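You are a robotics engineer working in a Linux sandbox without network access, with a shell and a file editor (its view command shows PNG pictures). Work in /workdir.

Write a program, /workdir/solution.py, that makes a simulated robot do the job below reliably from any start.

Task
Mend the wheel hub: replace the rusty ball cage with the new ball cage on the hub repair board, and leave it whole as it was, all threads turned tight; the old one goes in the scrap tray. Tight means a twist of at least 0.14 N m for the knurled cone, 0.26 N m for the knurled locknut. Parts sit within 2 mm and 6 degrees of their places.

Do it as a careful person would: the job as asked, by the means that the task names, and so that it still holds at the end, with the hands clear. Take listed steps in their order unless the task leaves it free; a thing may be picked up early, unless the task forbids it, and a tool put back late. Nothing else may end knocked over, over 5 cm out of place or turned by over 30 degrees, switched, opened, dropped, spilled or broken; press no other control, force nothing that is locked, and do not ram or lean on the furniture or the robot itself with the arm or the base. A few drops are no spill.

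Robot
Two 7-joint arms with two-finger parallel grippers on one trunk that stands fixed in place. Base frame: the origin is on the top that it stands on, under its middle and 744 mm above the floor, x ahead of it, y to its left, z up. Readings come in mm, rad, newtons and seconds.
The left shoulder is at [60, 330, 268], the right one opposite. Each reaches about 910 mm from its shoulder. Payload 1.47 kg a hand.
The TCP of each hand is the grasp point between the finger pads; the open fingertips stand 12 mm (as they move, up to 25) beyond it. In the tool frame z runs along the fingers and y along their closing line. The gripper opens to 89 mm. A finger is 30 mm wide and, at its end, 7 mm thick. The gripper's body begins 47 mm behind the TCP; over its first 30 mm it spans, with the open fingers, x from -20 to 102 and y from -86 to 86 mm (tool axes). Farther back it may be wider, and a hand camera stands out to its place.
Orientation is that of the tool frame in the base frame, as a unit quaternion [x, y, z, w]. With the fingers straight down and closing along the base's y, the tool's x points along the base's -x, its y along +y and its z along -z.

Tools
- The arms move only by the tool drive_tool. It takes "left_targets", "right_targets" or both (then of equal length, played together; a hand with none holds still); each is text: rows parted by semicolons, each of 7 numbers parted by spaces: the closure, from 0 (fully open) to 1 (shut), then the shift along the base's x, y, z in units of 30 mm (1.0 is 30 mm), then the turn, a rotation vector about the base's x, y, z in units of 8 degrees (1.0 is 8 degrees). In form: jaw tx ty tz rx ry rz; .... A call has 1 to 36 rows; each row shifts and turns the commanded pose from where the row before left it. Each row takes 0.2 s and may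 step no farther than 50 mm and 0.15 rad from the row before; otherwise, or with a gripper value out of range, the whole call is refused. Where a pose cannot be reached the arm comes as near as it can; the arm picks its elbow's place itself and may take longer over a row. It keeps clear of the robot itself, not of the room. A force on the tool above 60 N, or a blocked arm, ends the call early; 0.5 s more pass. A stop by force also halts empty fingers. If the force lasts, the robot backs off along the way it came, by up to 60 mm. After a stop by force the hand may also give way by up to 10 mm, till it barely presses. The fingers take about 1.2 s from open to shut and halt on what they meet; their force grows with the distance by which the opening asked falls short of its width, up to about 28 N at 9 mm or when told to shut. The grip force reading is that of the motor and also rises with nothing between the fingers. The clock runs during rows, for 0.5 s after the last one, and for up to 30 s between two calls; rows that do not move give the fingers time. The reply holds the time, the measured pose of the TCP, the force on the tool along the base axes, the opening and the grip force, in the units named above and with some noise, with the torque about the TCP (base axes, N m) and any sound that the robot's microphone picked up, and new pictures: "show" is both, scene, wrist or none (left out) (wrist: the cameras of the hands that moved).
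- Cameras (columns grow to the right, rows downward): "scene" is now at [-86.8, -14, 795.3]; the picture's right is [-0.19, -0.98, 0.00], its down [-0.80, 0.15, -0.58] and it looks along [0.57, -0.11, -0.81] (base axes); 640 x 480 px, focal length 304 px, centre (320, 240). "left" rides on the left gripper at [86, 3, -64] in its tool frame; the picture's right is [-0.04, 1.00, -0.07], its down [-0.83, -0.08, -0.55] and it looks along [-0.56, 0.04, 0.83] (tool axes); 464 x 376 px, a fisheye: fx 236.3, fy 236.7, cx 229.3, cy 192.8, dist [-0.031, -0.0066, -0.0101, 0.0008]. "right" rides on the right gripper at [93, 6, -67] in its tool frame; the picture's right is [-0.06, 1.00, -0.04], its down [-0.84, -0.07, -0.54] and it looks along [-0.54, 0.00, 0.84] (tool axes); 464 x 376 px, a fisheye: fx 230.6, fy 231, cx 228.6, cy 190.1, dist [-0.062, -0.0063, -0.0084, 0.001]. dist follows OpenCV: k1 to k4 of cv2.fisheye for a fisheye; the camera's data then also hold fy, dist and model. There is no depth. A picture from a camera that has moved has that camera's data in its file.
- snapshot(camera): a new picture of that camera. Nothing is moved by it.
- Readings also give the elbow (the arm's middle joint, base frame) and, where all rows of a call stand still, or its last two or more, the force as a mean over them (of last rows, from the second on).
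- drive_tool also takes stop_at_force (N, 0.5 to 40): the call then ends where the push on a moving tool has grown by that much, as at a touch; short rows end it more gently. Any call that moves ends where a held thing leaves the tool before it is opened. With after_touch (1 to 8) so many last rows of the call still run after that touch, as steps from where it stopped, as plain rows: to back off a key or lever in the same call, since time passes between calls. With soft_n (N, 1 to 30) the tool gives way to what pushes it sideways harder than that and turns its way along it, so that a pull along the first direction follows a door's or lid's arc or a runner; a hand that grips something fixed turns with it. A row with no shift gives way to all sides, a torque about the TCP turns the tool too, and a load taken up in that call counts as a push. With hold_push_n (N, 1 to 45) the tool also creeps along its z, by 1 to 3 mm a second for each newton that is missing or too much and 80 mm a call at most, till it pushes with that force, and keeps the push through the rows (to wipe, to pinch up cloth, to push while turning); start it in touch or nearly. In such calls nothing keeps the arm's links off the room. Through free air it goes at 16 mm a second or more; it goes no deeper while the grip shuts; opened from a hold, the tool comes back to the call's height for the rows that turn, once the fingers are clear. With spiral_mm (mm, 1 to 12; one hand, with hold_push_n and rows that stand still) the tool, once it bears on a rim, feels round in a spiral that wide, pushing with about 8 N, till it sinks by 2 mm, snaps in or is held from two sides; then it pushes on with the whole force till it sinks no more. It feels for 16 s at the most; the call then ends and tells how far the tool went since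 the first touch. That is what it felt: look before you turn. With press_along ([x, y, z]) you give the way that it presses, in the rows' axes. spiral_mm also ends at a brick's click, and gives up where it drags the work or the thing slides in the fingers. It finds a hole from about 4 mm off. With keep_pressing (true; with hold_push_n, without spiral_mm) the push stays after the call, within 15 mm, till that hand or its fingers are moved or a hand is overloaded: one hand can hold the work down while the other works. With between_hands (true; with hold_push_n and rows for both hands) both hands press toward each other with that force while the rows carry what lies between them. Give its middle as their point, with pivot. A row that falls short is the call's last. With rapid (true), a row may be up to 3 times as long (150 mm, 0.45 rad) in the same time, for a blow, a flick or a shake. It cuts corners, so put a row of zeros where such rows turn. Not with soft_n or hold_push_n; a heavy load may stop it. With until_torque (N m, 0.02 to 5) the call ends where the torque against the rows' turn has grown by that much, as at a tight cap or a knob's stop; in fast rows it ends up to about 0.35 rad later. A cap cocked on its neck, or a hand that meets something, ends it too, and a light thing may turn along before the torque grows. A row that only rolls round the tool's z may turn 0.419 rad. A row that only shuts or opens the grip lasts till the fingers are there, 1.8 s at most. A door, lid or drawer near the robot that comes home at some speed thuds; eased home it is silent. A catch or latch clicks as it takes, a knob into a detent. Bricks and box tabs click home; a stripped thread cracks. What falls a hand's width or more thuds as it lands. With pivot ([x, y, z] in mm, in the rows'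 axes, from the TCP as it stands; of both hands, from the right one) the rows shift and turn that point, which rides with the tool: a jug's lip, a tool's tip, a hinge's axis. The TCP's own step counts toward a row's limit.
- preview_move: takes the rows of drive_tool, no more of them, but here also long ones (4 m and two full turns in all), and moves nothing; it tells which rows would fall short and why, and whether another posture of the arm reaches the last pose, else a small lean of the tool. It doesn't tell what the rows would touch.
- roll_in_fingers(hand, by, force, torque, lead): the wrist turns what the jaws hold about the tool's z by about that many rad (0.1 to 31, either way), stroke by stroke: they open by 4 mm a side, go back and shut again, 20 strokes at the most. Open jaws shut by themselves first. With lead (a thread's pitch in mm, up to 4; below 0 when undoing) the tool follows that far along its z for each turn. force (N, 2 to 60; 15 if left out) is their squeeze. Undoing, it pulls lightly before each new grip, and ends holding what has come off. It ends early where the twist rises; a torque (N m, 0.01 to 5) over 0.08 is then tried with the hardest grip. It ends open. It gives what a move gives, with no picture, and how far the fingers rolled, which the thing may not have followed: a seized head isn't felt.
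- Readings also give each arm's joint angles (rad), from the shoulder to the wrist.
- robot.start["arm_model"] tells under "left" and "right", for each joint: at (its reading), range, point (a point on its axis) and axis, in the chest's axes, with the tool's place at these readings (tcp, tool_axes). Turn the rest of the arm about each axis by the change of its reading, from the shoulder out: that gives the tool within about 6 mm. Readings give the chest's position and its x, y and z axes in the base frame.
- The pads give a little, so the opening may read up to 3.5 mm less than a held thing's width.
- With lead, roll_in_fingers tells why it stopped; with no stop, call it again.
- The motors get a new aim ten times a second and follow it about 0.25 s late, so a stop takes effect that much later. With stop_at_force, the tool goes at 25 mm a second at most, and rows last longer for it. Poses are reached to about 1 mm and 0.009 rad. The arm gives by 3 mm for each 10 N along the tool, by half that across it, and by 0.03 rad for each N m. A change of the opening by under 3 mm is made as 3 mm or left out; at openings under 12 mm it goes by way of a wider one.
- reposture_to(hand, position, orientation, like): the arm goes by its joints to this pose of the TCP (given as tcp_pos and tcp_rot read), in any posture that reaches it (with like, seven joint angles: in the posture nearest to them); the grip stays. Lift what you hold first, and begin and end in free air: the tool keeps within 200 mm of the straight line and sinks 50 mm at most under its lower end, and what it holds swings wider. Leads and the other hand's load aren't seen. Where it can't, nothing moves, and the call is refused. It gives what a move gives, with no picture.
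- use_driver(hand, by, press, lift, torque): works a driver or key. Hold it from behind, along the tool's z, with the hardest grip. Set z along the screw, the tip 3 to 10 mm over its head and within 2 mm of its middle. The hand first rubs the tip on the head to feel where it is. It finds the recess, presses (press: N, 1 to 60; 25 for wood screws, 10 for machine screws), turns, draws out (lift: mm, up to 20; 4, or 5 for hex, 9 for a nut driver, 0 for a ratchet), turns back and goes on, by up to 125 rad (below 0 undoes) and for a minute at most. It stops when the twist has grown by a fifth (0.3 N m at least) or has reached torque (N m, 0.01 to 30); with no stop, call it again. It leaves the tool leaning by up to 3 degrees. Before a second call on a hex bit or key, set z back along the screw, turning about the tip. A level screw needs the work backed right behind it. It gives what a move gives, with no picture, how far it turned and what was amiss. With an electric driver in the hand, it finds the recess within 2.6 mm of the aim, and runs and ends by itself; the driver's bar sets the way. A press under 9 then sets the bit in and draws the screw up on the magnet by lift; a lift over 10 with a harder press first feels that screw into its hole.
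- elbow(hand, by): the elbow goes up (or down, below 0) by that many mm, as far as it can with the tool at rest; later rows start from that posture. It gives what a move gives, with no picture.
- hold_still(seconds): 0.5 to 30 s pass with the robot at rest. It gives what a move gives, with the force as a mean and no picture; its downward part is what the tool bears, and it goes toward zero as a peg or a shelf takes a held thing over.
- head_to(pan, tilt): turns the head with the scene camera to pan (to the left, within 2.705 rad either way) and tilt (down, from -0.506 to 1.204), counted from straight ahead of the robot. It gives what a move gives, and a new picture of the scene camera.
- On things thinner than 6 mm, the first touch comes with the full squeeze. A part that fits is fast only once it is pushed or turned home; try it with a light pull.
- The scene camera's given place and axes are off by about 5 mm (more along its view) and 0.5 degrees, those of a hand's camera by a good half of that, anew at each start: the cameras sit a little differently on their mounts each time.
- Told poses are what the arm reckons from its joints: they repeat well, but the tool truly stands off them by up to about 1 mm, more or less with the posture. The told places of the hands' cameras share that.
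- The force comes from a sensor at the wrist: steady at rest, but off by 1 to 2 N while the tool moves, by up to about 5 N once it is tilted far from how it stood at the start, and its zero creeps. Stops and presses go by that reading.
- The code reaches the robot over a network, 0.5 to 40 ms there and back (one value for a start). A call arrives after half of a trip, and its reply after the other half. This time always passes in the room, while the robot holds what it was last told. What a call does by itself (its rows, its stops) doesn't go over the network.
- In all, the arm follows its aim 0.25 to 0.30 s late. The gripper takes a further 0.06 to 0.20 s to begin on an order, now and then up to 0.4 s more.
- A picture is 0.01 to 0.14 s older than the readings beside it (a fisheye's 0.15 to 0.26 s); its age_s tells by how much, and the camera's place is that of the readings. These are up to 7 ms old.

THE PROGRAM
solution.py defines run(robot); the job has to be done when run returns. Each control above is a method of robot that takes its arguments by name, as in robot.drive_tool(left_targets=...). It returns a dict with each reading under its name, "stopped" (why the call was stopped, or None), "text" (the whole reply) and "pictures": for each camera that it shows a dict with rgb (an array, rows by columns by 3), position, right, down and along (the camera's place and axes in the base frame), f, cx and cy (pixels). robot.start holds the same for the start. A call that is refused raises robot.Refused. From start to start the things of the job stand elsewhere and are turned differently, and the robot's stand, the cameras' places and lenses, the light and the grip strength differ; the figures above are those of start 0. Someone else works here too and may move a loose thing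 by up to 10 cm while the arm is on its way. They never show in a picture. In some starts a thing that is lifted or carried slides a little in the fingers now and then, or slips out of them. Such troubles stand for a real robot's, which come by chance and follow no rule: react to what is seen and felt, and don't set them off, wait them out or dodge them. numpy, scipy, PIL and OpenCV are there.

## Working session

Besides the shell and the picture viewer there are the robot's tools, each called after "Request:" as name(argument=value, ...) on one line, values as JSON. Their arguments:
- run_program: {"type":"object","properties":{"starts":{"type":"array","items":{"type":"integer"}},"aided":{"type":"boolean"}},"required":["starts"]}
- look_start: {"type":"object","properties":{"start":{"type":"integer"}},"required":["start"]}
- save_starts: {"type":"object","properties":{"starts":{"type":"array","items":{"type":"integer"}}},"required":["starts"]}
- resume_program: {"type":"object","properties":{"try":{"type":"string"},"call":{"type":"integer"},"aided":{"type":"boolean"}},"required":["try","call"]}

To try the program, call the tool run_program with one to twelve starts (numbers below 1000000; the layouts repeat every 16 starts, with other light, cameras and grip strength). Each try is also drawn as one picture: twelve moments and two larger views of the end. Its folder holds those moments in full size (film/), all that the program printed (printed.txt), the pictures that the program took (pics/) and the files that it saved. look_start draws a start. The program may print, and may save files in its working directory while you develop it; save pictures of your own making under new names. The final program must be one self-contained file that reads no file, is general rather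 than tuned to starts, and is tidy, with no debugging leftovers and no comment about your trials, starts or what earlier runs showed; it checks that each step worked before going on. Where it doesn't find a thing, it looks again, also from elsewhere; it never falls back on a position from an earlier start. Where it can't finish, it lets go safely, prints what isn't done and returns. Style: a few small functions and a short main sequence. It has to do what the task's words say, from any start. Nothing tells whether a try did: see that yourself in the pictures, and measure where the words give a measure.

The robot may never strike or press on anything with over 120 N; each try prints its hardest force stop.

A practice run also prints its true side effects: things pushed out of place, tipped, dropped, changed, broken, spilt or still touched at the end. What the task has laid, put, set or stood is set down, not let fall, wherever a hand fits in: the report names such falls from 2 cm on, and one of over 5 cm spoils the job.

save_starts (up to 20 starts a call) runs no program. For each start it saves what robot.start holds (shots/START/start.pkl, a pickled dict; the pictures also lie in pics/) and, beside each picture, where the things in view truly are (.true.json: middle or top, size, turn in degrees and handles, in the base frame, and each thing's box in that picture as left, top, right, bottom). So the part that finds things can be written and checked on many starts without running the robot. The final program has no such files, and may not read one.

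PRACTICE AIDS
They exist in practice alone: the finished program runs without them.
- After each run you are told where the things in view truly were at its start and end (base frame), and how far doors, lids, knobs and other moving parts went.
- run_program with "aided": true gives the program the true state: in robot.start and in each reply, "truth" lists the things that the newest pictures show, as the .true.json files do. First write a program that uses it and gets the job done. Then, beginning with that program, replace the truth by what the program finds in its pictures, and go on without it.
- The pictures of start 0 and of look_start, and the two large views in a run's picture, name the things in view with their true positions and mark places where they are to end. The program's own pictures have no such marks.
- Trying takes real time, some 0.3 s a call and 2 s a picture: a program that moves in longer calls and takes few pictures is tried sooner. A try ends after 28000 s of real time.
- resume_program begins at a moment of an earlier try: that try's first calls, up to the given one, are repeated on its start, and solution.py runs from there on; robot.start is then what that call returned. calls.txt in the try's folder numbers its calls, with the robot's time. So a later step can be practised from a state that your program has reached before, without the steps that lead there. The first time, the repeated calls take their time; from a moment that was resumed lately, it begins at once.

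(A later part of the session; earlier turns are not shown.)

```bash
cd /workdir && ls runs | tail -20; cat dev/lg.sh; cat dev/wrap.py; ls runs/029_start19; grep -n "PRINT\|TRAY\|STRAY\|LOOK" runs/029_start19/log.txt | head -100
```

```text
025_start37
025_start39
025_start42
025_start9
026_start34
026_start39
026_start43
026_start44
027_start2
027_start34
027_start43
027_start44
028_start2
028_start34
029_start19
029_start2
029_start33
029_start34
029_start39
029_start44
#!/bin/bash
# lg.sh run from to [true-filter]
awk -v a=$2 -v b=$3 '/^[0-9]/{n=$1} n>=a && n<=b' /workdir/runs/$1/log.txt | grep -v "PIC" | awk -v f="${4:-XXX}" '!/TRUE/ || $0~f' | sed -E 's/ [a-z_>]*>([a-z_]+>[a-z_]+) / \1 /; s/  +/ /g; s/ R([-0-9]+)[^ ]*/ R\1/' | sed -E "s/ T-?[0-9.]+ g/ g/; s/ [0-9]+s / /; s/ saf=[0-9.]+//; s/TRUE (knurled |axle )?//; s/ yaw [-0-9.]+//" | cut -c1-${5:-170}


# ---- practice logging ----
import warnings as _w; _w.simplefilter('ignore')
import pickle as _pk, traceback as _tb, builtins as _bi
np.set_printoptions(suppress=True, precision=2, linewidth=250)
_inner = run
_log = open('log.txt', 'w')
_state = {'n': 0, 'seen': set(), 'last': {}, 'k': 0}
def note(*a):
    _bi.print('#', *a, file=_log, flush=True)
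def print(*a):
    note('PRINT', *a); _bi.print(*a)
class _Spy:
    def __init__(s, r): s._r = r; s.start = r.start; s.Refused = r.Refused
    def __getattr__(s, name):
        f = getattr(s._r, name)
        def g(**kw):
            fr = [x.name for x in _tb.extract_stack()[:-1] if x.filename.endswith('solution.py') or x.filename == _tb.extract_stack()[-1].filename]
            who = '>'.join(x for x in fr if x not in ('run', 'play', 'go', 'attempt', 'stay', '<listcomp>', '<module>'))[-44:]
            try: r = f(**kw)
            except s._r.Refused as e:
                note('REFUSED', who, name, str(e)[:200]); raise
            _state['n'] += 1; n = _state['n']
            opts = {k: (round(v, 2) if isinstance(v, float) else v) for k, v in kw.items() if not k.endswith('targets') and k not in ('hand', 'position', 'orientation', 'like', 'camera')}
            if 'time' in r and not who.endswith('view'):
                _state['last'] = {k: v for k, v in r.items() if k not in ('pictures', 'truth', 'text')}
                h = 'left' if 'left_targets' in kw or kw.get('hand') == 'left' else 'right'
                e = (Rot.from_quat(r[h + '_tcp_rot']) * Rot.from_quat([0, 1, 0, 0])).as_euler('ZYX', degrees=True)
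                ex = [l for l in r['text'].split('\n') if not l.startswith(('left', 'right', 'chest', 'head', 'time', 'stops so', 'hardest press'))]
                ex = ' | '.join(ex).replace('the force on the tool changed by as much as was asked; the commanded pose now lies on the row\'s line, as far along as the tool got', 'TOUCH').replace('stopped: stopped in ', '').replace(' (right hand)', '').replace('stopped in ', '')
                fm = lambda v: ','.join('%g' % x for x in v)
                _bi.print(n, '%.0fs' % r['time'], who, *([name] if name != 'drive_tool' else []), *(['LEFT'] if h == 'left' else []), fm(r[h + '_tcp_pos']), 'R' + fm(np.round(e, 1)), 'F' + fm(r[h + '_contact_force']), 'T%g' % r[h + '_torque'][2], 'g%g/%g' % (r[h + '_finger_gap'], r[h + '_grip_force']), ' '.join('%s=%s' % kv for kv in opts.items()).replace('stop_at_force', 'saf'), ex, file=_log, flush=True)
            for cam, p in (r.get('pictures') or {}).items():
                q = dict(p); q['rgb'] = cv2.imencode('.png', p['rgb'])[1]
                _pk.dump({'pic': q, 'state': _state['last'], 'truth': r.get('truth'), 'who': who}, open('p%03d_%s.pkl' % (n, cam), 'wb'))
                _bi.print(n, 'PIC', cam, who, file=_log, flush=True)
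            for t in r.get('truth') or []:
                if any(w in t['name'] for w in ('cage', 'shell', 'knurled', 'axle', 'tray')) and 'centre' in t:
                    key = (t['name'], tuple(t['centre']), t.get('yaw'), t.get('tilt'))
                    if key not in _state['seen']:
                        _state['seen'].add(key); _bi.print('    TRUE', t['name'], *['%g' % v for v in t['centre']], 'yaw', t.get('yaw'), 'tilt', t.get('tilt'), file=_log, flush=True)
            if r.get('truth'): _state['truth'] = r['truth']
            return r
        return g
def run(robot):
    try: _inner(_Spy(robot))
    except Exception:
        note(_tb.format_exc()); print(_tb.format_exc()[-120:])
calls.txt
film
film.png
log.txt
p006_scene.pkl
p009_right.pkl
p012_right.pkl
p016_right.pkl
p023_right.pkl
p030_right.pkl
p033_right.pkl
p036_right.pkl
p039_right.pkl
p042_right.pkl
p045_right.pkl
p048_right.pkl
p051_right.pkl
p054_right.pkl
p057_right.pkl
p1001_right.pkl
p1004_right.pkl
p1007_right.pkl
p1010_right.pkl
p1028_right.pkl
p1031_right.pkl
p1034_right.pkl
p1037_right.pkl
p1040_right.pkl
p1043_right.pkl
p1046_right.pkl
p1073_right.pkl
p1076_right.pkl
p1079_right.pkl
p1082_right.pkl
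p1085_right.pkl
p1088_right.pkl
p1091_right.pkl
p1118_right.pkl
p1121_right.pkl
p1124_right.pkl
p1127_right.pkl
p1130_right.pkl
p1133_right.pkl
p1136_right.pkl
p1154_right.pkl
p1157_right.pkl
p1160_right.pkl
p1163_right.pkl
p1166_right.pkl
p1169_right.pkl
p1172_right.pkl
p1195_right.pkl
p1198_right.pkl
p1201_right.pkl
p1204_right.pkl
p1207_right.pkl
p1210_right.pkl
p1213_right.pkl
p1231_right.pkl
p1234_right.pkl
p1237_right.pkl
p1240_right.pkl
p1243_right.pkl
p1246_right.pkl
p1249_right.pkl
p1276_right.pkl
p1279_right.pkl
p1282_right.pkl
p1285_right.pkl
p1288_right.pkl
p1291_right.pkl
p1294_right.pkl
p1317_right.pkl
p1320_right.pkl
p1323_right.pkl
p1326_right.pkl
p1329_right.pkl
p1332_right.pkl
p1335_right.pkl
p1353_right.pkl
p1356_right.pkl
p1359_right.pkl
p1362_right.pkl
p1365_right.pkl
p1368_right.pkl
p1371_right.pkl
p1398_right.pkl
p1401_right.pkl
p1404_right.pkl
p1407_right.pkl
p1410_right.pkl
p1413_right.pkl
p1416_right.pkl
p1434_right.pkl
p1437_right.pkl
p1440_right.pkl
p1443_right.pkl
p1446_right.pkl
p1449_right.pkl
p1452_right.pkl
p206_right.pkl
p240_right.pkl
p276_right.pkl
p291_right.pkl
p319_right.pkl
p322_right.pkl
p334_right.pkl
p338_right.pkl
p342_right.pkl
p345_right.pkl
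p348_right.pkl
p351_right.pkl
p354_right.pkl
p357_right.pkl
p360_right.pkl
p376_right.pkl
p379_right.pkl
p382_right.pkl
p385_right.pkl
p388_right.pkl
p391_right.pkl
p394_right.pkl
p410_right.pkl
p427_right.pkl
p430_right.pkl
p452_right.pkl
p512_right.pkl
p515_right.pkl
p518_right.pkl
p521_right.pkl
p524_right.pkl
p527_right.pkl
p530_right.pkl
p533_right.pkl
p536_right.pkl
p539_right.pkl
p542_right.pkl
p545_right.pkl
p548_right.pkl
p578_right.pkl
p582_right.pkl
p586_right.pkl
p589_right.pkl
p592_right.pkl
p595_right.pkl
p598_right.pkl
p601_right.pkl
p604_right.pkl
p607_right.pkl
p610_right.pkl
p613_right.pkl
p616_right.pkl
p641_right.pkl
p644_right.pkl
p647_right.pkl
p650_right.pkl
p653_right.pkl
p656_right.pkl
p659_right.pkl
p662_right.pkl
p665_right.pkl
p668_right.pkl
p671_right.pkl
p674_right.pkl
p704_right.pkl
p708_right.pkl
p712_right.pkl
p715_right.pkl
p718_right.pkl
p721_right.pkl
p724_right.pkl
p727_right.pkl
p730_right.pkl
p802_right.pkl
p806_right.pkl
p810_right.pkl
p813_right.pkl
p816_right.pkl
p819_right.pkl
p822_right.pkl
p825_right.pkl
p828_right.pkl
p909_right.pkl
p913_right.pkl
p917_right.pkl
p920_right.pkl
p923_right.pkl
p926_right.pkl
p929_right.pkl
p932_right.pkl
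p935_right.pkl
p951_right.pkl
p954_right.pkl
p957_right.pkl
p960_right.pkl
p963_right.pkl
p966_right.pkl
p969_right.pkl
p992_right.pkl
p995_right.pkl
p998_right.pkl
pics
printed.txt
solution.py
19:# LOOK 52 0.79 [ 329.55 -210.08    0.  ]
23:# LOOK 52 0.95 [ 330.55 -210.08    0.  ]
28:# LOOK 52 0.95 [ 330.55 -212.08    0.  ]
46:# LOOK 26 1.0 [ 556.55 -239.08    0.  ]
50:# LOOK 26 1.0 [ 557.55 -239.08    0.  ]
54:# LOOK 0 0.91 [ 532.55 -123.08    0.  ]
58:# LOOK 0 0.91 [ 532.55 -124.08    0.  ]
430:# LOOK 0 0.91 [ 533.1  -124.17    0.  ]
435:# LOOK 0 0.91 [ 532.1  -125.17    0.  ]
440:# PRINT Trouble: stopped in row 5 (right hand): the held thing left the tool; the commanded pose is now the measured one.
452:# LOOK 52 0.93 [ 330.1  -213.17    0.  ]
457:# LOOK 52 0.93 [ 331.1  -213.17    0.  ]
477:# STRAY 0.68 0.26 [ 577.6  -146.17    5.2 ]
478:# STRAY 0.63 0.32 [ 415.6  -177.17   17.2 ]
479:# STRAY 0.0 0.0 [ 130.6  -513.17   38.2 ]
521:# STRAY 0.92 0.74 [ 507.6  -251.17    5.2 ]
522:# STRAY 0.95 0.74 [ 503.6  -248.17   17.2 ]
523:# STRAY 0.78 0.43 [ 500.6  -244.17   38.2 ]
548:# LOOK 26 0.88 [ 502.32 -249.19    0.  ]
573:# LOOK 0 0.91 [ 532.6  -124.17    0.  ]
578:# LOOK 0 0.91 [ 532.6  -125.17    0.  ]
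586:# TRAY 5.695594933209055
609:# LOOK 26 1.0 [ 558.55 -240.08    0.  ]
688:# LOOK 25 0.75 [ 470.3 -282.2    0. ]
692:# LOOK 25 0.64 [ 549.3 -248.2    0. ]
697:# LOOK 25 0.78 [ 486.3 -282.2    0. ]
701:# LOOK 25 0.6 [ 199.3 -129.2    0. ]
705:# LOOK 25 0.96 [ 545.3 -236.2    0. ]
709:# LOOK 25 0.78 [ 292.3 -229.2    0. ]
714:# LOOK 25 0.99 [ 545.3 -240.2    0. ]
719:# LOOK 25 0.76 [ 546.3 -244.2    0. ]
723:# LOOK 25 0.77 [ 291.3 -228.2    0. ]
727:# LOOK 25 0.99 [ 545.3 -240.2    0. ]
731:# LOOK 25 0.9 [ 549.3 -230.2    0. ]
735:# LOOK 25 0.76 [ 293.3 -230.2    0. ]
739:# LOOK 25 0.99 [ 545.3 -240.2    0. ]
760:# PRINT Trouble: the cone is not on the axle.
776:# LOOK 52 0.93 [ 331.4  -214.59    0.  ]
781:# LOOK 52 0.93 [ 331.4  -214.59    0.  ]
786:# LOOK 25 0.6 [ 218.4  -214.59    0.  ]
790:# LOOK 25 0.81 [ 452.4  -218.59    0.  ]
794:# LOOK 25 0.6 [ 545.4  -239.59    0.  ]
798:# LOOK 25 0.83 [ 545.4  -239.59    0.  ]
802:# LOOK 25 0.76 [ 292.4  -229.59    0.  ]
806:# LOOK 25 0.99 [ 545.4  -240.59    0.  ]
810:# LOOK 25 0.74 [ 551.4  -249.59    0.  ]
814:# LOOK 25 0.76 [ 290.4  -226.59    0.  ]
818:# LOOK 25 0.99 [ 545.4  -239.59    0.  ]
822:# LOOK 25 0.75 [ 508.4  -255.59    0.  ]
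826:# LOOK 25 0.58 [ 303.4  -185.59    0.  ]
857:# LOOK 25 0.55 [ 500.91 -177.11    0.  ]
861:# LOOK 25 0.76 [ 451.91 -221.11    0.  ]
866:# LOOK 25 0.59 [ 545.91 -242.11    0.  ]
870:# LOOK 25 0.75 [ 545.91 -242.11    0.  ]
874:# LOOK 25 0.78 [ 292.91 -229.11    0.  ]
879:# LOOK 25 0.99 [ 544.91 -241.11    0.  ]
883:# LOOK 25 0.73 [ 550.91 -249.11    0.  ]
887:# LOOK 25 0.77 [ 290.91 -228.11    0.  ]
891:# LOOK 25 0.99 [ 544.91 -241.11    0.  ]
895:# LOOK 25 0.74 [ 520.91 -258.11    0.  ]
899:# LOOK 25 0.7 [ 293.91 -228.11    0.  ]
903:# LOOK 25 0.99 [ 544.91 -241.11    0.  ]
925:# PRINT Trouble: the cone is not on the axle.
940:# LOOK 52 0.93 [ 332.43 -215.87    0.  ]
945:# LOOK 52 0.93 [ 332.43 -215.87    0.  ]
965:# STRAY 0.72 0.3 [ 578.43 -145.87    5.2 ]
966:# STRAY 0.61 0.2 [ 411.43 -266.87   17.2 ]
967:# STRAY 0.0 0.0 [ 132.43 -515.87   38.2 ]
1072:# PRINT Trouble: the cone cannot be picked up where it lies.
1083:# LOOK 52 0.93 [ 332.43 -215.87    0.  ]
1088:# LOOK 52 0.93 [ 332.43 -215.87    0.  ]
1108:# STRAY 0.67 0.5 [ 501.43 -195.87    5.2 ]
1109:# STRAY 0.67 0.5 [ 501.43 -196.87   17.2 ]
1110:# STRAY 0.6 0.42 [ 547.43 -174.87   38.2 ]
1223:# PRINT Trouble: the cone cannot be picked up where it lies.
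1234:# LOOK 52 0.93 [ 332.43 -215.87    0.  ]
1239:# LOOK 52 0.93 [ 331.43 -215.87    0.  ]
1259:# STRAY 0.0 0.0 [ 131.93 -515.87    5.2 ]
1260:# STRAY 0.64 0.23 [ 410.93 -264.87   17.2 ]
1261:# STRAY 0.0 0.0 [ 131.93 -515.87   38.2 ]
1303:# STRAY 0.97 0.74 [ 508.93 -285.87    5.2 ]
1304:# STRAY 0.97 0.71 [ 505.93 -281.87   17.2 ]
1305:# STRAY 0.79 0.36 [ 500.93 -275.87   38.2 ]
1353:# STRAY 0.97 0.53 [ 508.93 -315.87    5.2 ]
1354:# STRAY 0.99 0.55 [ 506.93 -309.87   17.2 ]
1355:# STRAY 0.97 0.37 [ 502.93 -301.87   38.2 ]
1399:# STRAY 0.98 0.51 [ 495.93 -277.87    5.2 ]
1400:# STRAY 0.99 0.53 [ 493.93 -273.87   17.2 ]
1401:# STRAY 0.98 0.37 [ 490.93 -267.87   38.2 ]
1459:# STRAY 0.98 0.51 [ 502.93 -278.87    5.2 ]
1460:# STRAY 0.99 0.53 [ 500.93 -274.87   17.2 ]
1461:# STRAY 0.98 0.37 [ 497.93 -268.87   38.2 ]
1518:# STRAY 0.97 0.74 [ 500.93 -293.87    5.2 ]
1519:# STRAY 0.97 0.71 [ 497.93 -289.87   17.2 ]
1520:# STRAY 0.8 0.36 [ 493.93 -282.87   38.2 ]
1564:# STRAY 0.97 0.75 [ 494.93 -272.87    5.2 ]
1565:# STRAY 0.95 0.7 [ 491.93 -269.87   17.2 ]
1566:# STRAY 0.78 0.36 [ 487.93 -264.87   38.2 ]
1614:# STRAY 0.98 0.49 [ 491.93 -300.87    5.2 ]
1615:# STRAY 0.99 0.52 [ 489.93 -296.87   17.2 ]
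```

```bash
cd /workdir && sed -n 405,600p runs/029_start19/log.txt | grep -v PIC | cut -c1-190; cat runs/029_start19/printed.txt
```

```text
301 430s scrap>centre>pinch>jaws 331.4,-213,175.8 R-89.9,-0.1,-0.1 F-0.4,-0.4,0 T0 g37.2/0.1  
302 432s scrap>centre>pinch>roll 331.8,-213.4,175.7 R180,0.2,-0.1 F-0.8,-0.3,0 T0 g37.2/0.2  
303 432s scrap>centre>pinch 331.8,-213.4,175.8 R180,0.2,-0.1 F-0.5,-0.5,0.2 T0.01 g37.2/0.1 saf=4 
304 434s scrap>centre>pinch>jaws 331.8,-213.3,175.8 R180,0.2,-0.1 F-0.6,0.3,0.2 T0.02 g9.2/27.9  
# AXLE [ 331.1  -213.17    0.  ] [0.   0.09 0.  ] [ 0.14 -0.58  0.25  2.7   0.16  1.    0.27] [-0.4  0.4  0.3]
305 435s scrap>centre>jaws 331.8,-213.3,175.8 R180,0.2,-0.1 F-0.5,-0.4,0.3 T0.01 g32/0.1  
306 436s scrap>grip_upper_cage>rise>move 331.1,-213.1,225.4 R180,0.2,-0.1 F-0.5,-0.2,-0.2 T0.01 g32/0  
307 438s scrap>grip_upper_cage>roll 332.5,-213.6,225.7 R-89.7,0.5,0 F-0.5,-0.2,-0.1 T0 g32/0.1  
308 440s scrap>grip_upper_cage>move 332.4,-220.5,207.9 R71.6,89.6,161.6 F-3,0.5,-0.6 T-0.42 g32/0.1  
309 442s scrap>grip_upper_cage>move 331.7,-220.8,152.5 R63.5,89.7,153.4 F-2.7,0.2,-0.3 T-0.4 g32/0.1  
310 444s scrap>grip_upper_cage>feel 331.8,-220.7,145.8 R90.1,89.7,179.9 F-2.4,0.4,0.3 T-0.37 g29.2/0.1 saf=3.0 row 7: TOUCH
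311 445s scrap>grip_upper_cage>jaws 331.6,-220.6,145.9 R-89.8,90,0 F-2.8,0.2,-0.3 T-0.42 g29.2/0  
312 446s scrap>grip_upper_cage 331.6,-220.6,145.9 R-89.8,90,0 F-2.7,0.5,-0.5 T-0.4 g29.2/0  
313 447s scrap>grip_upper_cage>jaws 331.6,-220.6,146 R-90,90,0 F-2.7,0.4,-0.1 T-0.38 g25.2/27.3  
    TRUE rusty ball cage 332 -213 129 yaw 15.0 tilt 0
314 449s scrap>lift>feel 331.6,-221.1,188.3 R-89.8,90,0 F-2.8,0.3,-0.7 T-0.41 g25.2/27.7 saf=8 
    TRUE rusty ball cage 332 -213 172 yaw 15.0 tilt 0
315 450s scrap>lift>rise>move 331.6,-220.9,200.1 R45,89.9,135 F-2.7,0.2,-0.5 T-0.4 g25.2/27.9  
    TRUE rusty ball cage 332 -213 184 yaw 15.0 tilt 0
316 451s scrap>rise>move 330.9,-221.1,215.3 R-89.8,90,0 F-2.5,0.1,-0.9 T-0.38 g25.2/28.3  
    TRUE rusty ball cage 331 -213 199 yaw 15.0 tilt 0
317 453s d_tray>find>look>look_down>picture_over>move 495.2,-277.6,210.4 R-89.7,20,0.4 F-1.3,0.3,-0.8 T-0.05 g25.2/28.1  
    TRUE rusty ball cage 496 -291 197 yaw 5.0 tilt 70
318 454s ray>find>look>look_down>picture_over>picture 495.3,-277.6,210.5 R-89.7,19.9,0.3 F-0.7,0.1,-0.8 T-0.02 g25.2/27.7  
# LOOK 0 0.91 [ 533.1  -124.17    0.  ]
320 456s d_tray>find>look>look_down>picture_over>move 526.7,-189.6,210.3 R-89.9,19.7,0.2 F-0.9,0.2,-0.7 T-0.05 g25.2/28.3  
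    TRUE rusty ball cage 527 -202 197 yaw 5.0 tilt 70
321 457s ray>find>look>look_down>picture_over>picture 526.7,-189.5,210.3 R-89.9,19.7,0.2 F-0.9,0.2,-0.8 T-0.05 g25.2/27.9  
# LOOK 0 0.91 [ 532.1  -125.17    0.  ]
323 458s scrap>hover>move 532.2,-119.7,214.1 R-90.2,40.1,-0.2 F-1.6,-0.1,-1.4 T-0.15 g25.2/27.8  
    TRUE rusty ball cage 532 -127 197 yaw 10.0 tilt 50
324 460s scrap>hover>move 532.2,-119.5,98.1 R-90.1,40.1,-0.1 F-1.5,0.5,-1.1 T-0.13 g0/21  heard: thud | row 5: the held thing left the tool; the commanded pose is now the measured one
    TRUE rusty ball cage 560 -146 28 yaw 167.0 tilt 90
# PRINT Trouble: stopped in row 5 (right hand): the held thing left the tool; the commanded pose is now the measured one.
325 461s let_go>jaws 532.1,-119.6,97.9 R-90.1,40.1,-0.1 F-1.5,0.6,-0.9 T-0.13 g8/0.1  
    TRUE rusty ball cage 561 -147 28 yaw 167.0 tilt 90
326 464s let_go>rest>move 532.3,-118.6,275.8 R-90.1,40.1,-0.1 F-1.2,0.5,-1.1 T-0.11 g8/0.1  
327 466s let_go>rest>move 400,-345.9,333.4 R-90.1,40.1,0.1 F-1.2,0.6,-1 T-0.12 g8/0.2  
328 469s let_go>rest>reposture reposture_to 400.4,-329.9,339.5 R180,0,0.1 F-0.4,-0.2,0.2 T0 g8/0  
329 470s rest>move 400.3,-329.9,339.6 R-179.9,0.1,0.1 F-0.6,-0.3,0.2 T0 g8/0  
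330 470s rest>move 400.3,-329.9,339.6 R-179.9,0.1,0.1 F-0.6,-0.3,0 T0 g8/0  
331 471s rest>reposture reposture_to 400.3,-329.9,339.6 R-179.9,0.1,0.1 F-0.5,-0.3,0.1 T0 g8/0  
332 474s nd_hub>find>look>look_down>picture_over>move 324.3,-277.2,210.2 R-90.1,19.8,-0.3 F-0.5,0.3,-0.4 T-0.02 g8/0.3  
333 475s hub>find>look>look_down>picture_over>picture 324.3,-277.2,210.2 R-90.3,19.8,-0.3 F-0.7,0.4,-0.5 T-0.04 g8/0.1  
# LOOK 52 0.93 [ 330.1  -213.17    0.  ]
335 478s in>find_hub>look>look_down>picture_over>move 329.8,-212.3,210.7 R179.9,-0.3,-0.1 F-0.1,0.4,0.1 T0 g8/0.1  
336 481s in>find_hub>look>look_down>picture_over>move 335.6,-148.7,209.3 R89.9,19.9,0.2 F-0.4,-0.5,1.1 T0.02 g8/0  
337 482s find_hub>look>look_down>picture_over>picture 335.5,-148.9,209.2 R90.1,19.9,0.2 F-0.6,-0.4,0.7 T0.03 g8/0  
# LOOK 52 0.93 [ 331.1  -213.17    0.  ]
339 485s scue>find_stray>look_round>picture_over>move 338.7,-233.2,210.6 R179.9,0.2,-0.2 F-0.4,0.2,0.2 T0 g0/23.1  
340 488s scue>find_stray>look_round>picture_over>move 343.5,-315.4,209.6 R-89.8,20.1,-0 F-0.8,0.6,-0.4 T-0.05 g0/22.4  
341 488s e>find_stray>look_round>picture_over>picture 343.6,-315.8,209.7 R-90,20,0 F-0.8,0.6,-0.7 T-0.05 g0/22.8  
343 490s scue>find_stray>look_round>picture_over>move 444.3,-325.3,209.8 R-90,20,0 F-0.9,0.6,-0.3 T-0.04 g0/22.6  
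344 490s e>find_stray>look_round>picture_over>picture 443.9,-325.3,209.7 R-90,20,0 F-1.1,0.5,-0.4 T-0.05 g0/22.6  
346 492s scue>find_stray>look_round>picture_over>move 564.4,-315.8,209.7 R-90,20,0 F-0.9,0.4,-0.3 T-0.05 g0/22.9  
347 493s e>find_stray>look_round>picture_over>picture 564,-315.9,209.6 R-90,20,0 F-1,0.5,-0.7 T-0.06 g0/22.8  
349 495s scue>find_stray>look_round>picture_over>move 564,-195.5,210.1 R-90,20,0 F-0.9,0.1,-0.6 T-0.05 g0/22.7  
350 495s e>find_stray>look_round>picture_over>picture 563.8,-195.5,209.9 R-90,20,0 F-0.9,0.2,-0.3 T-0.05 g0/22.4  
352 497s scue>find_stray>look_round>picture_over>move 433.9,-185.4,209.2 R-90,20.1,0.3 F-0.8,0.4,-0.3 T-0.04 g0/22.6  
353 498s e>find_stray>look_round>picture_over>picture 434.5,-185.6,209.4 R-90,20,0 F-0.7,0.6,-0.5 T-0.04 g0/22.4  
355 499s scue>find_stray>look_round>picture_over>move 293.8,-196.2,209.3 R-90.1,20.1,0.2 F-1.1,0.6,-0.5 T-0.05 g0/22.2  
356 500s e>find_stray>look_round>picture_over>picture 294.2,-196,209.4 R-90,20,0 F-0.7,0.4,-0.1 T-0.03 g0/22.9  
# STRAY 0.68 0.26 [ 577.6  -146.17    5.2 ]
# STRAY 0.63 0.32 [ 415.6  -177.17   17.2 ]
# STRAY 0.0 0.0 [ 130.6  -513.17   38.2 ]
358 504s escue>roomy_spot>look_down>picture_over>move 474.4,-277.2,209.8 R-90,20.1,-0.1 F-0.7,0.2,-0.3 T-0.04 g0/22.9  
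359 505s ue>roomy_spot>look_down>picture_over>picture 474.4,-277.2,209.8 R-90,20,0 F-0.9,0.4,-0.5 T-0.05 g0/22.9  
# ROOMY [ 11. -42.   0.] 53.559692
361 506s find_again>rescue>pick_up>rise>move 474.3,-277.1,210.6 R-90.1,20.1,0.1 F-0.7,0.8,-0.8 T-0.03 g41.5/0.1  
362 509s find_again>rescue>pick_up>move 425.5,-172.7,209.9 R-157.1,-25.8,-0 F-1.2,0,1 T0.02 g41.5/0  
363 510s find_again>rescue>pick_up>move 424.8,-173.2,83.7 R-157,-26.4,-0.2 F-1.1,-0.2,1 T0.03 g41.5/0  
364 513s find_again>rescue>pick_up>feel 425.3,-172.7,39.5 R-157,-26.4,-0.1 F-1.7,-0.1,2.4 T0.02 g41.5/0 saf=4 row 13: TOUCH
365 514s find_again>rescue>pick_up 425,-173.1,40.4 R-157,-26.3,-0 F-1.4,0.2,1.2 T0.05 g41.5/0  
366 516s find_again>rescue>pick_up>jaws 425,-173.1,41.3 R-157,-26.3,-0 F-0.9,-0.1,1 T0.01 g24.8/28  
    TRUE knurled cone 431 -171 19 yaw -96.0 tilt 0
367 522s find_again>rescue>lift>feel 425.2,-173.3,195.9 R-157,-26.3,-0 F-1.1,-0.2,0.7 T0.01 g24.8/28.2 saf=8 
    TRUE knurled cone 431 -171 173 yaw -96.0 tilt 0
368 523s find_again>rescue>lift>rise>move 425.5,-173.1,207.8 R-157,-26.3,-0 F-0.9,0.2,0.9 T0.04 g24.8/28  
    TRUE knurled cone 431 -170 185 yaw -96.0 tilt 0
369 524s find_again>rescue>park>hover>move 501.6,-251.2,208.4 R-157,-26.4,-0.2 F-1,0.1,0.9 T0.04 g24.8/27.7  
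    TRUE knurled cone 507 -249 186 yaw -96.0 tilt 0
370 526s find_again>rescue>park>hover>move 502.2,-250.8,53.6 R-157.1,-26.3,-0.1 F-1.1,0.2,0.9 T0.03 g24.8/27.6  
    TRUE knurled cone 508 -248 31 yaw -96.0 tilt 0
371 528s find_again>rescue>park>feel 501.9,-250.3,41.1 R-157,-26.3,-0 F-1.6,-0.3,1.9 T0.03 g24.8/28.4 saf=3.0 row 9: TOUCH
    TRUE knurled cone 508 -248 18 yaw -96.0 tilt 0
372 530s find_again>rescue>park>jaws 501.9,-250.3,41.1 R-157,-26.3,-0 F-1.2,-0.3,1.2 T0.02 g40.5/0.1  
373 532s find_again>rescue>park>rise>move 501.2,-251.1,203.2 R-157,-26.2,-0.1 F-1.2,0.2,0.8 T0.04 g40.5/0.1  
374 534s scue>find_stray>look_round>picture_over>move 344.7,-315.9,210.4 R-90.2,20.1,-0.3 F-0.6,0.4,-0.3 T-0.04 g0/21.1  
375 535s e>find_stray>look_round>picture_over>picture 344.3,-315.6,210 R-90,20.2,-0.2 F-0.7,0.7,-0.5 T-0.03 g0/20.9  
377 536s scue>find_stray>look_round>picture_over>move 445.1,-326.1,209.8 R-90,20,0 F-0.8,0,-0.5 T-0.04 g0/20.9  
378 537s e>find_stray>look_round>picture_over>picture 444.6,-326,209.8 R-90,20,0 F-0.9,0,-0.4 T-0.05 g0/20.9  
380 539s scue>find_stray>look_round>picture_over>move 564.5,-315.6,210.5 R-89.9,20.1,-0.1 F-0.8,0.2,-0.2 T-0.03 g0/20.4  
381 540s e>find_stray>look_round>picture_over>picture 564.5,-315.7,210.4 R-90,20,0 F-1,0.4,-0.4 T-0.04 g0/21.2  
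383 541s scue>find_stray>look_round>picture_over>move 564.8,-195.3,210 R-90,20,0 F-0.7,0.4,-0.8 T-0.03 g0/21  
384 542s e>find_stray>look_round>picture_over>picture 564.7,-195.3,210 R-90,20,0 F-0.9,0.4,-0.7 T-0.04 g0/20.9  
386 543s scue>find_stray>look_round>picture_over>move 434.2,-185.9,210.2 R-90,20.1,0.2 F-0.7,0.8,-0.4 T-0.03 g0/20.9  
387 544s e>find_stray>look_round>picture_over>picture 434.7,-185.7,210.1 R-90,20,0 F-0.8,0.5,-0.1 T-0.04 g0/20.4  
389 546s scue>find_stray>look_round>picture_over>move 295.1,-195.2,209.9 R-90,20.1,0.3 F-0.9,0.2,-0.6 T-0.05 g0/20.5  
390 547s e>find_stray>look_round>picture_over>picture 295.2,-195.3,210 R-90,20,0 F-0.6,0.3,-0.5 T-0.03 g0/20.9  
# STRAY 0.92 0.74 [ 507.6  -251.17    5.2 ]
# STRAY 0.95 0.74 [ 503.6  -248.17   17.2 ]
# STRAY 0.78 0.43 [ 500.6  -244.17   38.2 ]
392 551s escue>roomy_spot>look_down>picture_over>move 474.9,-278.1,210.2 R-90,20,0 F-0.6,0.3,-0.5 T-0.03 g0/20.4  
393 552s ue>roomy_spot>look_down>picture_over>picture 474.9,-278,210.2 R-90,20,0 F-1.1,0.3,-0.3 T-0.05 g0/21.2  
# ROOMY [ 11. -42.   0.] 53.559692
395 553s find_again>rescue>lies_right>hover>move 503.9,-248.7,212.7 R-90.1,-0.2,-0.2 F-0.6,0.1,0.2 T0 g38.8/0.1  
396 555s find_again>rescue>lies_right>hover>move 503,-248.6,70.7 R-90.1,-0.1,-0.2 F-0.4,0.1,0.2 T0 g38.8/0  
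397 556s find_again>rescue>lies_right>pinch>jaws 503,-248.6,71 R-90.1,-0.1,-0.2 F-0.2,-0.2,0.3 T0 g38.8/0.1  
398 557s find_again>rescue>lies_right>pinch>roll 503.1,-248.6,71 R-90.1,-0.1,-0.2 F-0.3,-0.4,0.1 T0 g38.8/0  
399 559s find_again>rescue>lies_right>pinch 503.4,-247.8,39.6 R-90.1,-0.1,-0.2 F-0.5,-0.3,0.4 T0.01 g38.8/0.1 saf=4 
400 561s find_again>rescue>lies_right>pinch>jaws 503.4,-247.8,39.5 R-90.1,-0.1,-0.2 F-0.2,-0.2,0.7 T0.01 g24.8/27.9  
    TRUE knurled cone 504 -248 18 yaw -98.0 tilt 0
# LIES 270 24.8
401 562s find_again>rescue>lies_right>pinch>jaws 503.4,-247.8,39.5 R-90.1,-0.1,-0.2 F-0.2,-0.4,0.3 T0.01 g38.8/0.1  
402 564s find_again>rescue>lies_right>pinch>roll 503.8,-247.6,40.1 R179.9,0.1,-0.2 F-0.4,-0.4,0.3 T0 g38.8/0  
403 564s find_again>rescue>lies_right>pinch 503.6,-248.3,39.7 R-179.8,0.1,-0.2 F-0.5,-0.3,0.4 T0 g38.8/0 saf=4 
404 566s find_again>rescue>lies_right>pinch>jaws 503.6,-248.3,39.7 R-179.8,0.1,-0.2 F-0.6,-0.2,0.3 T0 g24.8/28.2  
    TRUE knurled cone 504 -248 18 yaw -99.0 tilt 0
# LIES 180 24.8
405 567s find_again>rescue>lies_right>jaws 503.6,-248.3,39.7 R-179.8,0.1,-0.2 F-0.2,-0.2,0.3 T0 g38.8/0.1  
406 568s find_again>rescue>lies_right>move 502.6,-248.5,80.8 R-179.8,0.1,-0.2 F-0.4,-0.1,0.1 T-0.01 g38.8/0.1  
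407 570s find_again>rescue>rise>move 502.8,-248.8,205.9 R-179.8,0.2,-0.2 F-0.1,-0.3,0.4 T-0.01 g38.8/0  
408 572s d_part>find>look>look_down>picture_over>move 498.2,-311.9,210.6 R-90.3,20.3,0.2 F-0.9,0,-0.4 T-0.05 g38.8/0  
409 573s art>find>look>look_down>picture_over>picture 498.1,-312.1,210.2 R-90.4,20,0.1 F-0.9,0.1,-0.3 T-0.05 g38.8/0  
# LOOK 26 0.88 [ 502.32 -249.19    0.  ]
411 576s scrap>fetch>hover>move 503.1,-248.9,212.2 R-147.4,-0.5,0.2 F-0.8,-0.2,0.3 T-0.01 g38.8/0  
412 577s scrap>fetch>hover>move 502.6,-249.1,73.7 R-146.6,-0.1,-0 F-1.1,-0.2,0.5 T0.01 g38.8/0  
413 579s scrap>fetch>feel 502.7,-248.9,36.2 R-146.6,-0,0.1 F-0.3,-0.3,0.1 T0 g38.8/0 saf=4 
414 580s scrap>fetch>pinch>jaws 503.1,-248.8,36.4 R-146.6,-0,0.1 F-0.4,-0.1,0.3 T-0.01 g38.8/0.1  
415 581s scrap>fetch>pinch>roll 503,-248.8,36.4 R-146.6,-0,0.1 F-0.3,-0.1,0.4 T-0.01 g38.8/0  
416 582s scrap>fetch>pinch 503,-248.8,36.4 R-146.6,-0,0.1 F-0.4,0,0.2 T0 g38.8/0 saf=4 
417 583s scrap>fetch>pinch>jaws 503,-248.8,36.5 R-146.9,-0,0.1 F-0.2,0.2,0.9 T0 g24.8/28.4  
    TRUE knurled cone 504 -249 18 yaw -99.0 tilt 0
418 584s scrap>fetch>pinch>jaws 503,-248.8,36.4 R-146.9,-0,0.1 F-0.3,0.1,0.3 T0 g38.8/0.1  
419 586s scrap>fetch>pinch>roll 503.1,-248.5,37 R122.6,0.1,-0.1 F-0.6,-0.4,0.2 T0 g38.8/0.1  
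420 586s scrap>fetch>pinch 502.9,-248.5,36.9 R122.9,0.1,-0.1 F-0.1,-0.4,0.1 T0 g38.8/0.1 saf=4 
421 588s scrap>fetch>pinch>jaws 502.7,-249.4,36.9 R122.9,0.1,-0.1 F-1,-0.4,0.3 T-0.01 g24.8/28  
    TRUE knurled cone 503 -249 18 yaw -99.0 tilt 0
422 595s scrap>lift>feel 502.6,-248.9,198.2 R122.9,0.1,-0.1 F-0.3,-0.1,-0.2 T-0.01 g24.8/27.7 saf=8 
    TRUE knurled cone 502 -249 180 yaw -99.0 tilt 0
423 596s scrap>lift>rise>move 502.2,-248.8,210.1 R122.9,0.1,-0.1 F-0.4,-0.2,-0.1 T-0.01 g24.8/28  
    TRUE knurled cone 502 -248 192 yaw -99.0 tilt 0
424 597s scrap>rise>move 502.2,-248.5,225.5 R123,0.1,-0.1 F-0.4,-0.4,-0.3 T-0.01 g24.8/28  
    TRUE knurled cone 502 -248 207 yaw -93.0 tilt 0
425 601s d_tray>find>look>look_down>picture_over>move 494.9,-277.3,209.6 R-90,20.1,-0.2 F-0.6,0.4,-1 T-0.05 g24.8/28  
    TRUE knurled cone 495 -271 193 yaw 52.0 tilt 20
426 602s ray>find>look>look_down>picture_over>picture 494.9,-277.5,209.4 R-90,20.1,-0.3 F-0.8,0.4,-0.8 T-0.06 g24.8/27.9  
    TRUE knurled cone 495 -271 192 yaw 52.0 tilt 20
# LOOK 0 0.91 [ 532.6  -124.17    0.  ]
428 604s d_tray>find>look>look_down>picture_over>move 526.6,-188.7,209.3 R-90,19.9,0.3 F-0.5,0.1,-0.7 T-0.03 g24.5/28.5  
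    TRUE knurled cone 527 -183 192 yaw 52.0 tilt 20
429 605s ray>find>look>look_down>picture_over>picture 526.5,-188.9,209.3 R-90,19.9,0.3 F-0.5,0.2,-0.6 T-0.03 g24.5/27.5  
# LOOK 0 0.91 [ 532.6  -125.17    0.  ]
431 608s scrap>hover>move 535.2,-126.1,210 R179.8,-4.8,0 F-0.5,0,0.1 T0 g24.5/27.7  
    TRUE knurled cone 533 -126 192 yaw -36.0 tilt 5
432 609s scrap>hover>move 535.5,-124.8,77.6 R-179.9,-4.9,0.1 F-0.6,-0.3,0.1 T0 g24.5/28.4  
    TRUE knurled cone 534 -125 60 yaw -36.0 tilt 5
433 612s scrap>feel 535.2,-124.9,41.5 R180,-5,0.1 F-1,-0.2,1.2 T0 g24.5/27.6 saf=3.0 row 14: TOUCH
    TRUE knurled cone 533 -125 23 yaw -36.0 tilt 5
    TRUE rusty ball cage 562 -146 28 yaw 167.0 tilt 90
# TRAY 5.695594933209055
434 614s scrap>jaws 535.2,-124.9,41.4 R180,-5,0.1 F-0.5,-0.1,0.3 T-0.01 g35.5/0  
    TRUE knurled cone 533 -125 22 yaw -35.0 tilt 0
    TRUE rusty ball cage 562 -146 28 yaw 169.0 tilt 90
435 616s rest>move 534.9,-125.2,284.6 R180,-5,0 F-0.5,-0.7,0.2 T-0.01 g35.5/0.2  
436 619s rest>move 402.8,-329.6,339.6 R180,-5,0 F-0.6,-0.2,0.3 T-0.02 g35.5/0  
437 623s rest>reposture reposture_to 400.5,-329.8,339.2 R179.9,0.1,-0.1 F-0.3,-0.2,0.2 T-0.01 g35.5/0  
438 625s put_on>centre>hover>move 329.7,-212.7,339.8 R-180,0.1,0.1 F-0.9,-0.3,0 T0 g35.5/0.1  
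439 626s put_on>centre>hover>move 331.5,-212.9,199.7 R-179.9,-0.2,-0 F-0.6,-0.1,0.4 T-0.02 g35.5/0.2  
440 627s put_on>centre>pinch>jaws 330.8,-213.6,199.9 R180,-0.1,0 F-0.3,-0.2,0.4 T-0.02 g35.5/0.1  
441 628s put_on>centre>pinch>roll 330.5,-213.8,199.8 R-89.8,-0.2,-0 F-0.3,-0.2,0.2 T0 g35.5/0  
442 630s put_on>centre>pinch 330.8,-213.2,175.8 R-90,-0.1,-0.1 F0,-0.4,0.2 T0 g35.5/0.1 saf=4 
443 632s put_on>centre>pinch>jaws 331.3,-213.2,175.9 R-90,-0.1,0.1 F2.4,-0.5,0.3 T-0.01 g9.2/28  
444 633s put_on>centre>pinch>jaws 329.8,-213.6,175.8 R-90,-0.1,0.1 F-0.3,-0.5,0.5 T0 g37.2/0.1  
445 634s put_on>centre>pinch>roll 330,-213.7,175.1 R179.7,-0.3,0.1 F-0.2,-0.4,0.5 T-0.02 g37.2/0  
Trouble: stopped in row 5 (right hand): the held thing left the tool; the commanded pose is now the measured one.
Trouble: the cone is not on the axle.
Trouble: the cone is not on the axle.
Trouble: the cone cannot be picked up where it lies.
Trouble: the cone cannot be picked up where it lies.
Trouble: the cone does not come to lie on its foot.
Not done: put on the cone, and the steps after that.
```

View /workdir/runs/029_start19/film.png

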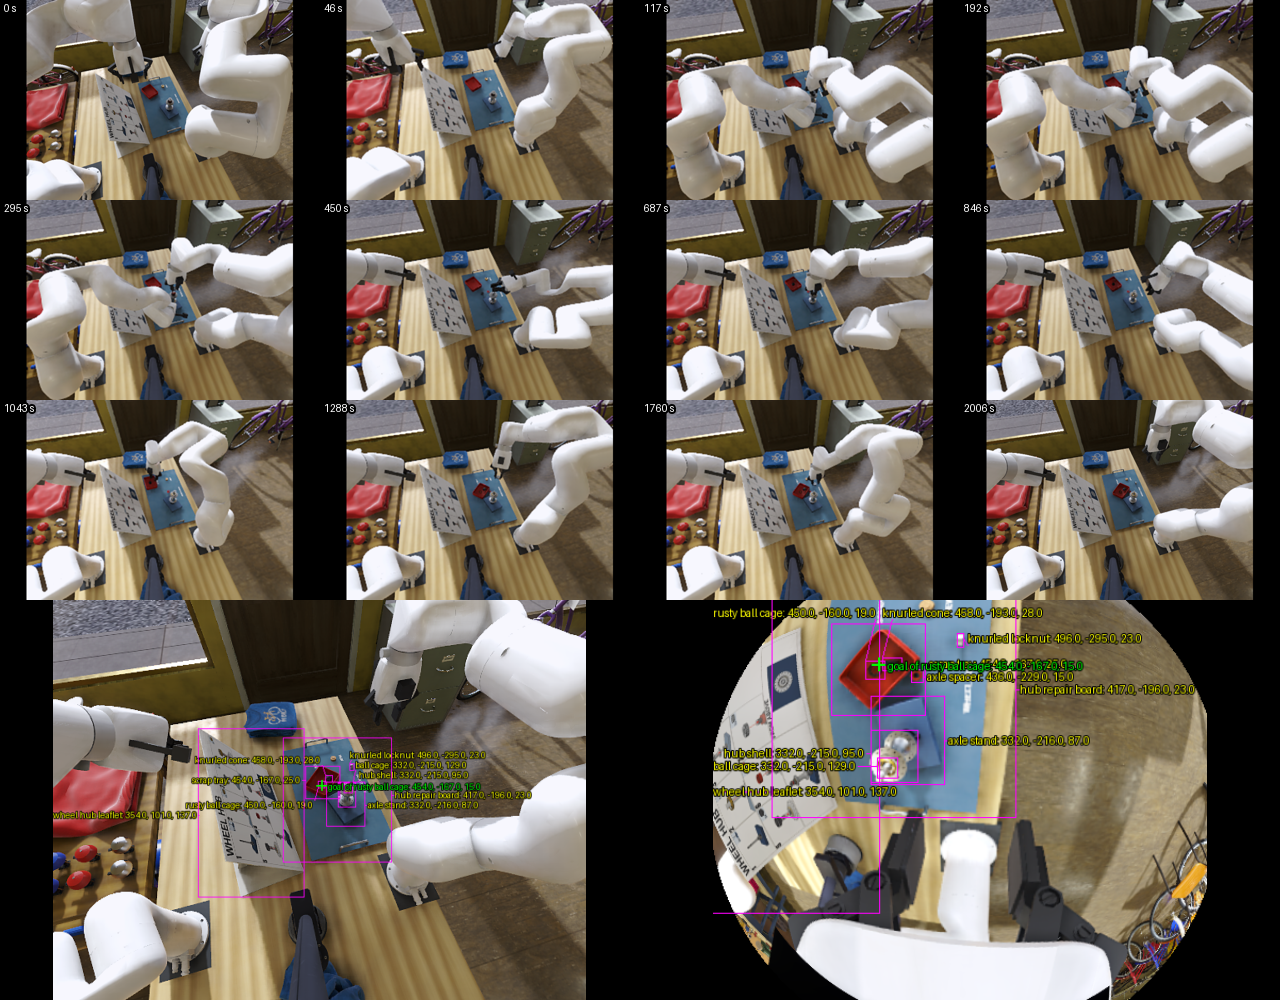

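```bash
cd /workdir && ls -d runs/*start19; grep -l "held thing left" runs/*/log.txt | while read f; do echo "== $f"; grep "held thing left" $f | cut -c1-150 | head -3; done 2>/dev/null | tail -70
```

```text
runs/018_start19
runs/029_start19
== runs/005_start3/log.txt
55 224s move 332.9,-210.1,206.6 R-179.9,0,-0.3 F-0.4,-0.5,0.1 T0 g0/22.6  stopped in row 4: the held thing left the tool; the commanded pose is now th
103 288s move 330.5,-211,208.7 R-179.8,0.1,-0.2 F-0.1,-0.2,0.5 T0 g0/22.6  stopped in row 5: the held thing left the tool; the commanded pose is now t
== runs/006_start3/log.txt
41 323s move 332.7,-210.6,158.3 R179.7,0.2,0.1 F-2.5,-5.1,3.9 T-0.01 g9.1/19.6 saf=10 stopped in row 2: the held thing left the tool; the commanded po
55 336s jaws 331.2,-210.2,158 R-179.9,0.2,-0.2 F-0.1,0,0.9 T0 g22.7/0  stopped in row 3: the held thing left the tool; the commanded pose is now the m
== runs/014_start1/log.txt
83 126s  329.7,-238.8,171.2 R160.3,0.9,0.8 F-1,-1.4,2.8 T0 g14/0 hold_push_n=45 keep_pressing=True row 1: the held thing left the tool; the commanded 
== runs/014_start34/log.txt
97 135s  358.6,-250.3,174.4 R161,0.9,1.1 F-1.6,-0.8,0.9 T0.01 g12.8/0.3 hold_push_n=45 keep_pressing=True row 1: the held thing left the tool; the com
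== runs/014_start6/log.txt
92 153s  326.7,-208.6,147.5 R170.1,0.3,-1.1 F1.2,-7.3,2.4 T0.01 g46.4/18.9 hold_push_n=45 keep_pressing=True row 1: the held thing left the tool; the 
== runs/015_start34/log.txt
108 130s trial 346.6,-256.6,171.1 R150,-0.3,-13.8 F-0.4,-0.3,-1 T-0.01 g16.3/28.1  row 4: the held thing left the tool; the commanded pose is now the 
== runs/016_start20/log.txt
274 422s scrap>jaws 349.9,-207.4,145.3 R45,89.9,135 F0.2,-0.6,0.2 T0.07 g28.8/27.9  row 2: the held thing left the tool; the commanded pose is now the
== runs/018_start20/log.txt
447 684s put_on>bring>rise>move 450.4,-158.9,179.9 R157.3,0.2,0.1 F0.4,-0.1,-0.3 T0.01 g0/22.4  row 6: the held thing left the tool; the commanded pos
== runs/018_start26/log.txt
618 958s put_on>bring>move 333.8,-217.2,193.3 R179.8,0.2,-0 F0.2,0.1,0.3 T-0.01 g0/21.8  heard: thud | row 9: the held thing left the tool; the comman
== runs/021_start10/log.txt
628 950s drop>rescue>tip_over>move 495.7,-205.4,89 R-90.1,64.7,0.1 F0.3,0.2,0 T0.05 g0/22.9  row 2: the held thing left the tool; the commanded pose i
# RESULT cone 628 trouble the right hand does not get there (stopped in row 2 (right hand): the held thing left the tool; the commanded pose is now th
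== runs/021_start13/log.txt
601 918s drop>rescue>pick_up>jaws 472.3,-275.5,48.3 R90.3,-0.2,-0.3 F-0.8,0.7,1.5 T-0.01 g0/22.6  row 2: the held thing left the tool; the commanded p
== runs/021_start5/log.txt
326 502s drop>rescue>tip_over>move 477.2,-225.2,77.3 R-90.4,65.1,-0.4 F-0.1,-0.7,-0.2 T-0.01 g0/22.8  row 2: the held thing left the tool; the command
# RESULT locknut 326 trouble the right hand does not get there (stopped in row 2 (right hand): the held thing left the tool; the commanded pose is now
414 647s drop>rescue>tip_over>move 445,-306.3,79.6 R-89.4,65,0.7 F0.1,-0.9,-0.8 T0.04 g0/22.1  row 2: the held thing left the tool; the commanded pose
== runs/021_start6/log.txt
123 182s take_off>lift>feel 323.9,-206.4,187.6 R-75.3,0.1,-0.1 F0.1,-0.2,-0.3 T-0.01 g0/11.6 saf=8 row 3: the held thing left the tool; the commanded 
== runs/021_start7/log.txt
523 792s drop>rescue>lies_right>roll 461.3,-151.2,45.3 R179.4,0.2,-0 F0,0,2.5 T0.01 g0/21.8  row 4: the held thing left the tool; the commanded pose i
== runs/021_start9/log.txt
1025 1575s rescue>park>hover>move 452.9,-169.9,112.6 R179.9,-0.1,0 F0.1,0,-0.3 T0 g0/22.6  row 4: the held thing left the tool; the commanded pose is 
# PRINT Trouble: the right hand does not get there (stopped in row 4 (right hand): the held thing left the tool; the commanded pose is now the measure
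1107 1702s rescue>pick_up>jaws 478.8,-65.8,60 R135,0.1,-0 F0,-0.1,-0.6 T0 g0/22.8  row 2: the held thing left the tool; the commanded pose is now the 
== runs/025_start33/log.txt
118 215s over>roll 324,-244,163.4 R82.7,0.8,-0.9 F2.3,-9.3,-3.7 T-0.03 g0/22.2  row 17: the held thing left the tool; the commanded pose is now the me
126 235s over>roll 321.2,-243.3,164.7 R65,0.3,-0.5 F-0.6,-9.9,0.3 T-0.04 g0/22.2  row 22: the held thing left the tool; the commanded pose is now the 
142 277s over>roll 323.4,-243,168.1 R105.5,0.3,0 F-0.3,-11.2,0.7 T0.08 g0/20.8  row 12: the held thing left the tool; the commanded pose is now the me
== runs/025_start9/log.txt
86 127s over>roll 344.5,-179.8,171.6 R94.9,0.8,-0.8 F3.3,-7.8,-2.7 T-0.05 g0/22.3  row 14: the held thing left the tool; the commanded pose is now the
== runs/026_start34/log.txt
148 161s jaws 329.2,-245.4,162.7 R165.1,-0.4,0.2 F-0.8,0.3,-0.4 T-0.01 g0/21.4  row 2: the held thing left the tool; the commanded pose is now the mea
150 162s about 328.7,-248,162.3 R170.2,-0.3,0.1 F-1.6,0.9,-0.5 T0 g0/20.2  row 1: the held thing left the tool; the commanded pose is now the measured
181 194s about 328.5,-250.7,163.7 R177.7,-0.3,0 F-0.6,0.1,-0.5 T-0.01 g0/21  row 1: the held thing left the tool; the commanded pose is now the measur
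== runs/026_start43/log.txt
204 217s about 338,-229.4,169 R164.9,-0.9,0.7 F-1.8,-0.6,1.1 T0.01 g0/22.7  row 1: the held thing left the tool; the commanded pose is now the measure
229 243s about 338.5,-229.7,169.5 R172.4,-0.7,0.3 F-0.4,-0.7,0.2 T0 g0/22.7  row 1: the held thing left the tool; the commanded pose is now the measur
256 272s about 338.3,-230.2,171.3 R175.2,-0.2,0.1 F-0.5,-0.5,0.7 T0.01 g0/22.4  row 1: the held thing left the tool; the commanded pose is now the mea
== runs/026_start44/log.txt
199 212s about 266.7,-223.1,155.5 R177.2,-0.9,0.9 F-2.1,-0.3,-0.2 T0 g0/22.6  row 1: the held thing left the tool; the commanded pose is now the measu
== runs/027_start2/log.txt
96 123s jaws 349.1,-260.3,170.2 R164.1,0.2,-19.4 F0.7,-1.7,-0.9 T0.04 g16.8/27.9  row 2: the held thing left the tool; the commanded pose is now the m
150 192s about 354.1,-262.1,169 R-164.8,0.1,-25.3 F-0.2,0.1,0.4 T0.04 g17.6/27.6  row 4: the held thing left the tool; the commanded pose is now the m
== runs/027_start34/log.txt
88 116s about 352.7,-261.1,169.5 R-168.1,-0.1,-19.3 F-0.6,-1.8,-0.9 T-0.04 g17.2/27.8  row 4: the held thing left the tool; the commanded pose is now 
96 125s jaws 348.6,-260.7,169.2 R164,0.2,-19.6 F0.2,-1.6,-1.4 T0 g16.8/27.8  row 2: the held thing left the tool; the commanded pose is now the measur
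97 126s about 349.2,-260.9,170 R174.3,-0.2,-19.6 F-0.3,-0.5,-0.8 T-0.01 g17.2/28.4  row 3: the held thing left the tool; the commanded pose is now the
== runs/027_start43/log.txt
113 153s about 366.4,-242.1,178.6 R-178.2,0.5,-19.3 F0.9,0,0.1 T0 g17.9/28  row 4: the held thing left the tool; the commanded pose is now the measure
== runs/027_start44/log.txt
113 150s about 294.2,-230.8,165.4 R-176.4,0.8,-19.2 F0,-1.1,-0.1 T0 g17.1/27.4  row 4: the held thing left the tool; the commanded pose is now the mea
166 216s about 290.4,-233.7,164.6 R166.8,0.8,-25.2 F-1.2,-3.2,0.8 T-0.03 g17.5/27.9  row 4: the held thing left the tool; the commanded pose is now th
== runs/029_start19/log.txt
324 460s scrap>hover>move 532.2,-119.5,98.1 R-90.1,40.1,-0.1 F-1.5,0.5,-1.1 T-0.13 g0/21  heard: thud | row 5: the held thing left the tool; the comma
# PRINT Trouble: stopped in row 5 (right hand): the held thing left the tool; the commanded pose is now the measured one.
```

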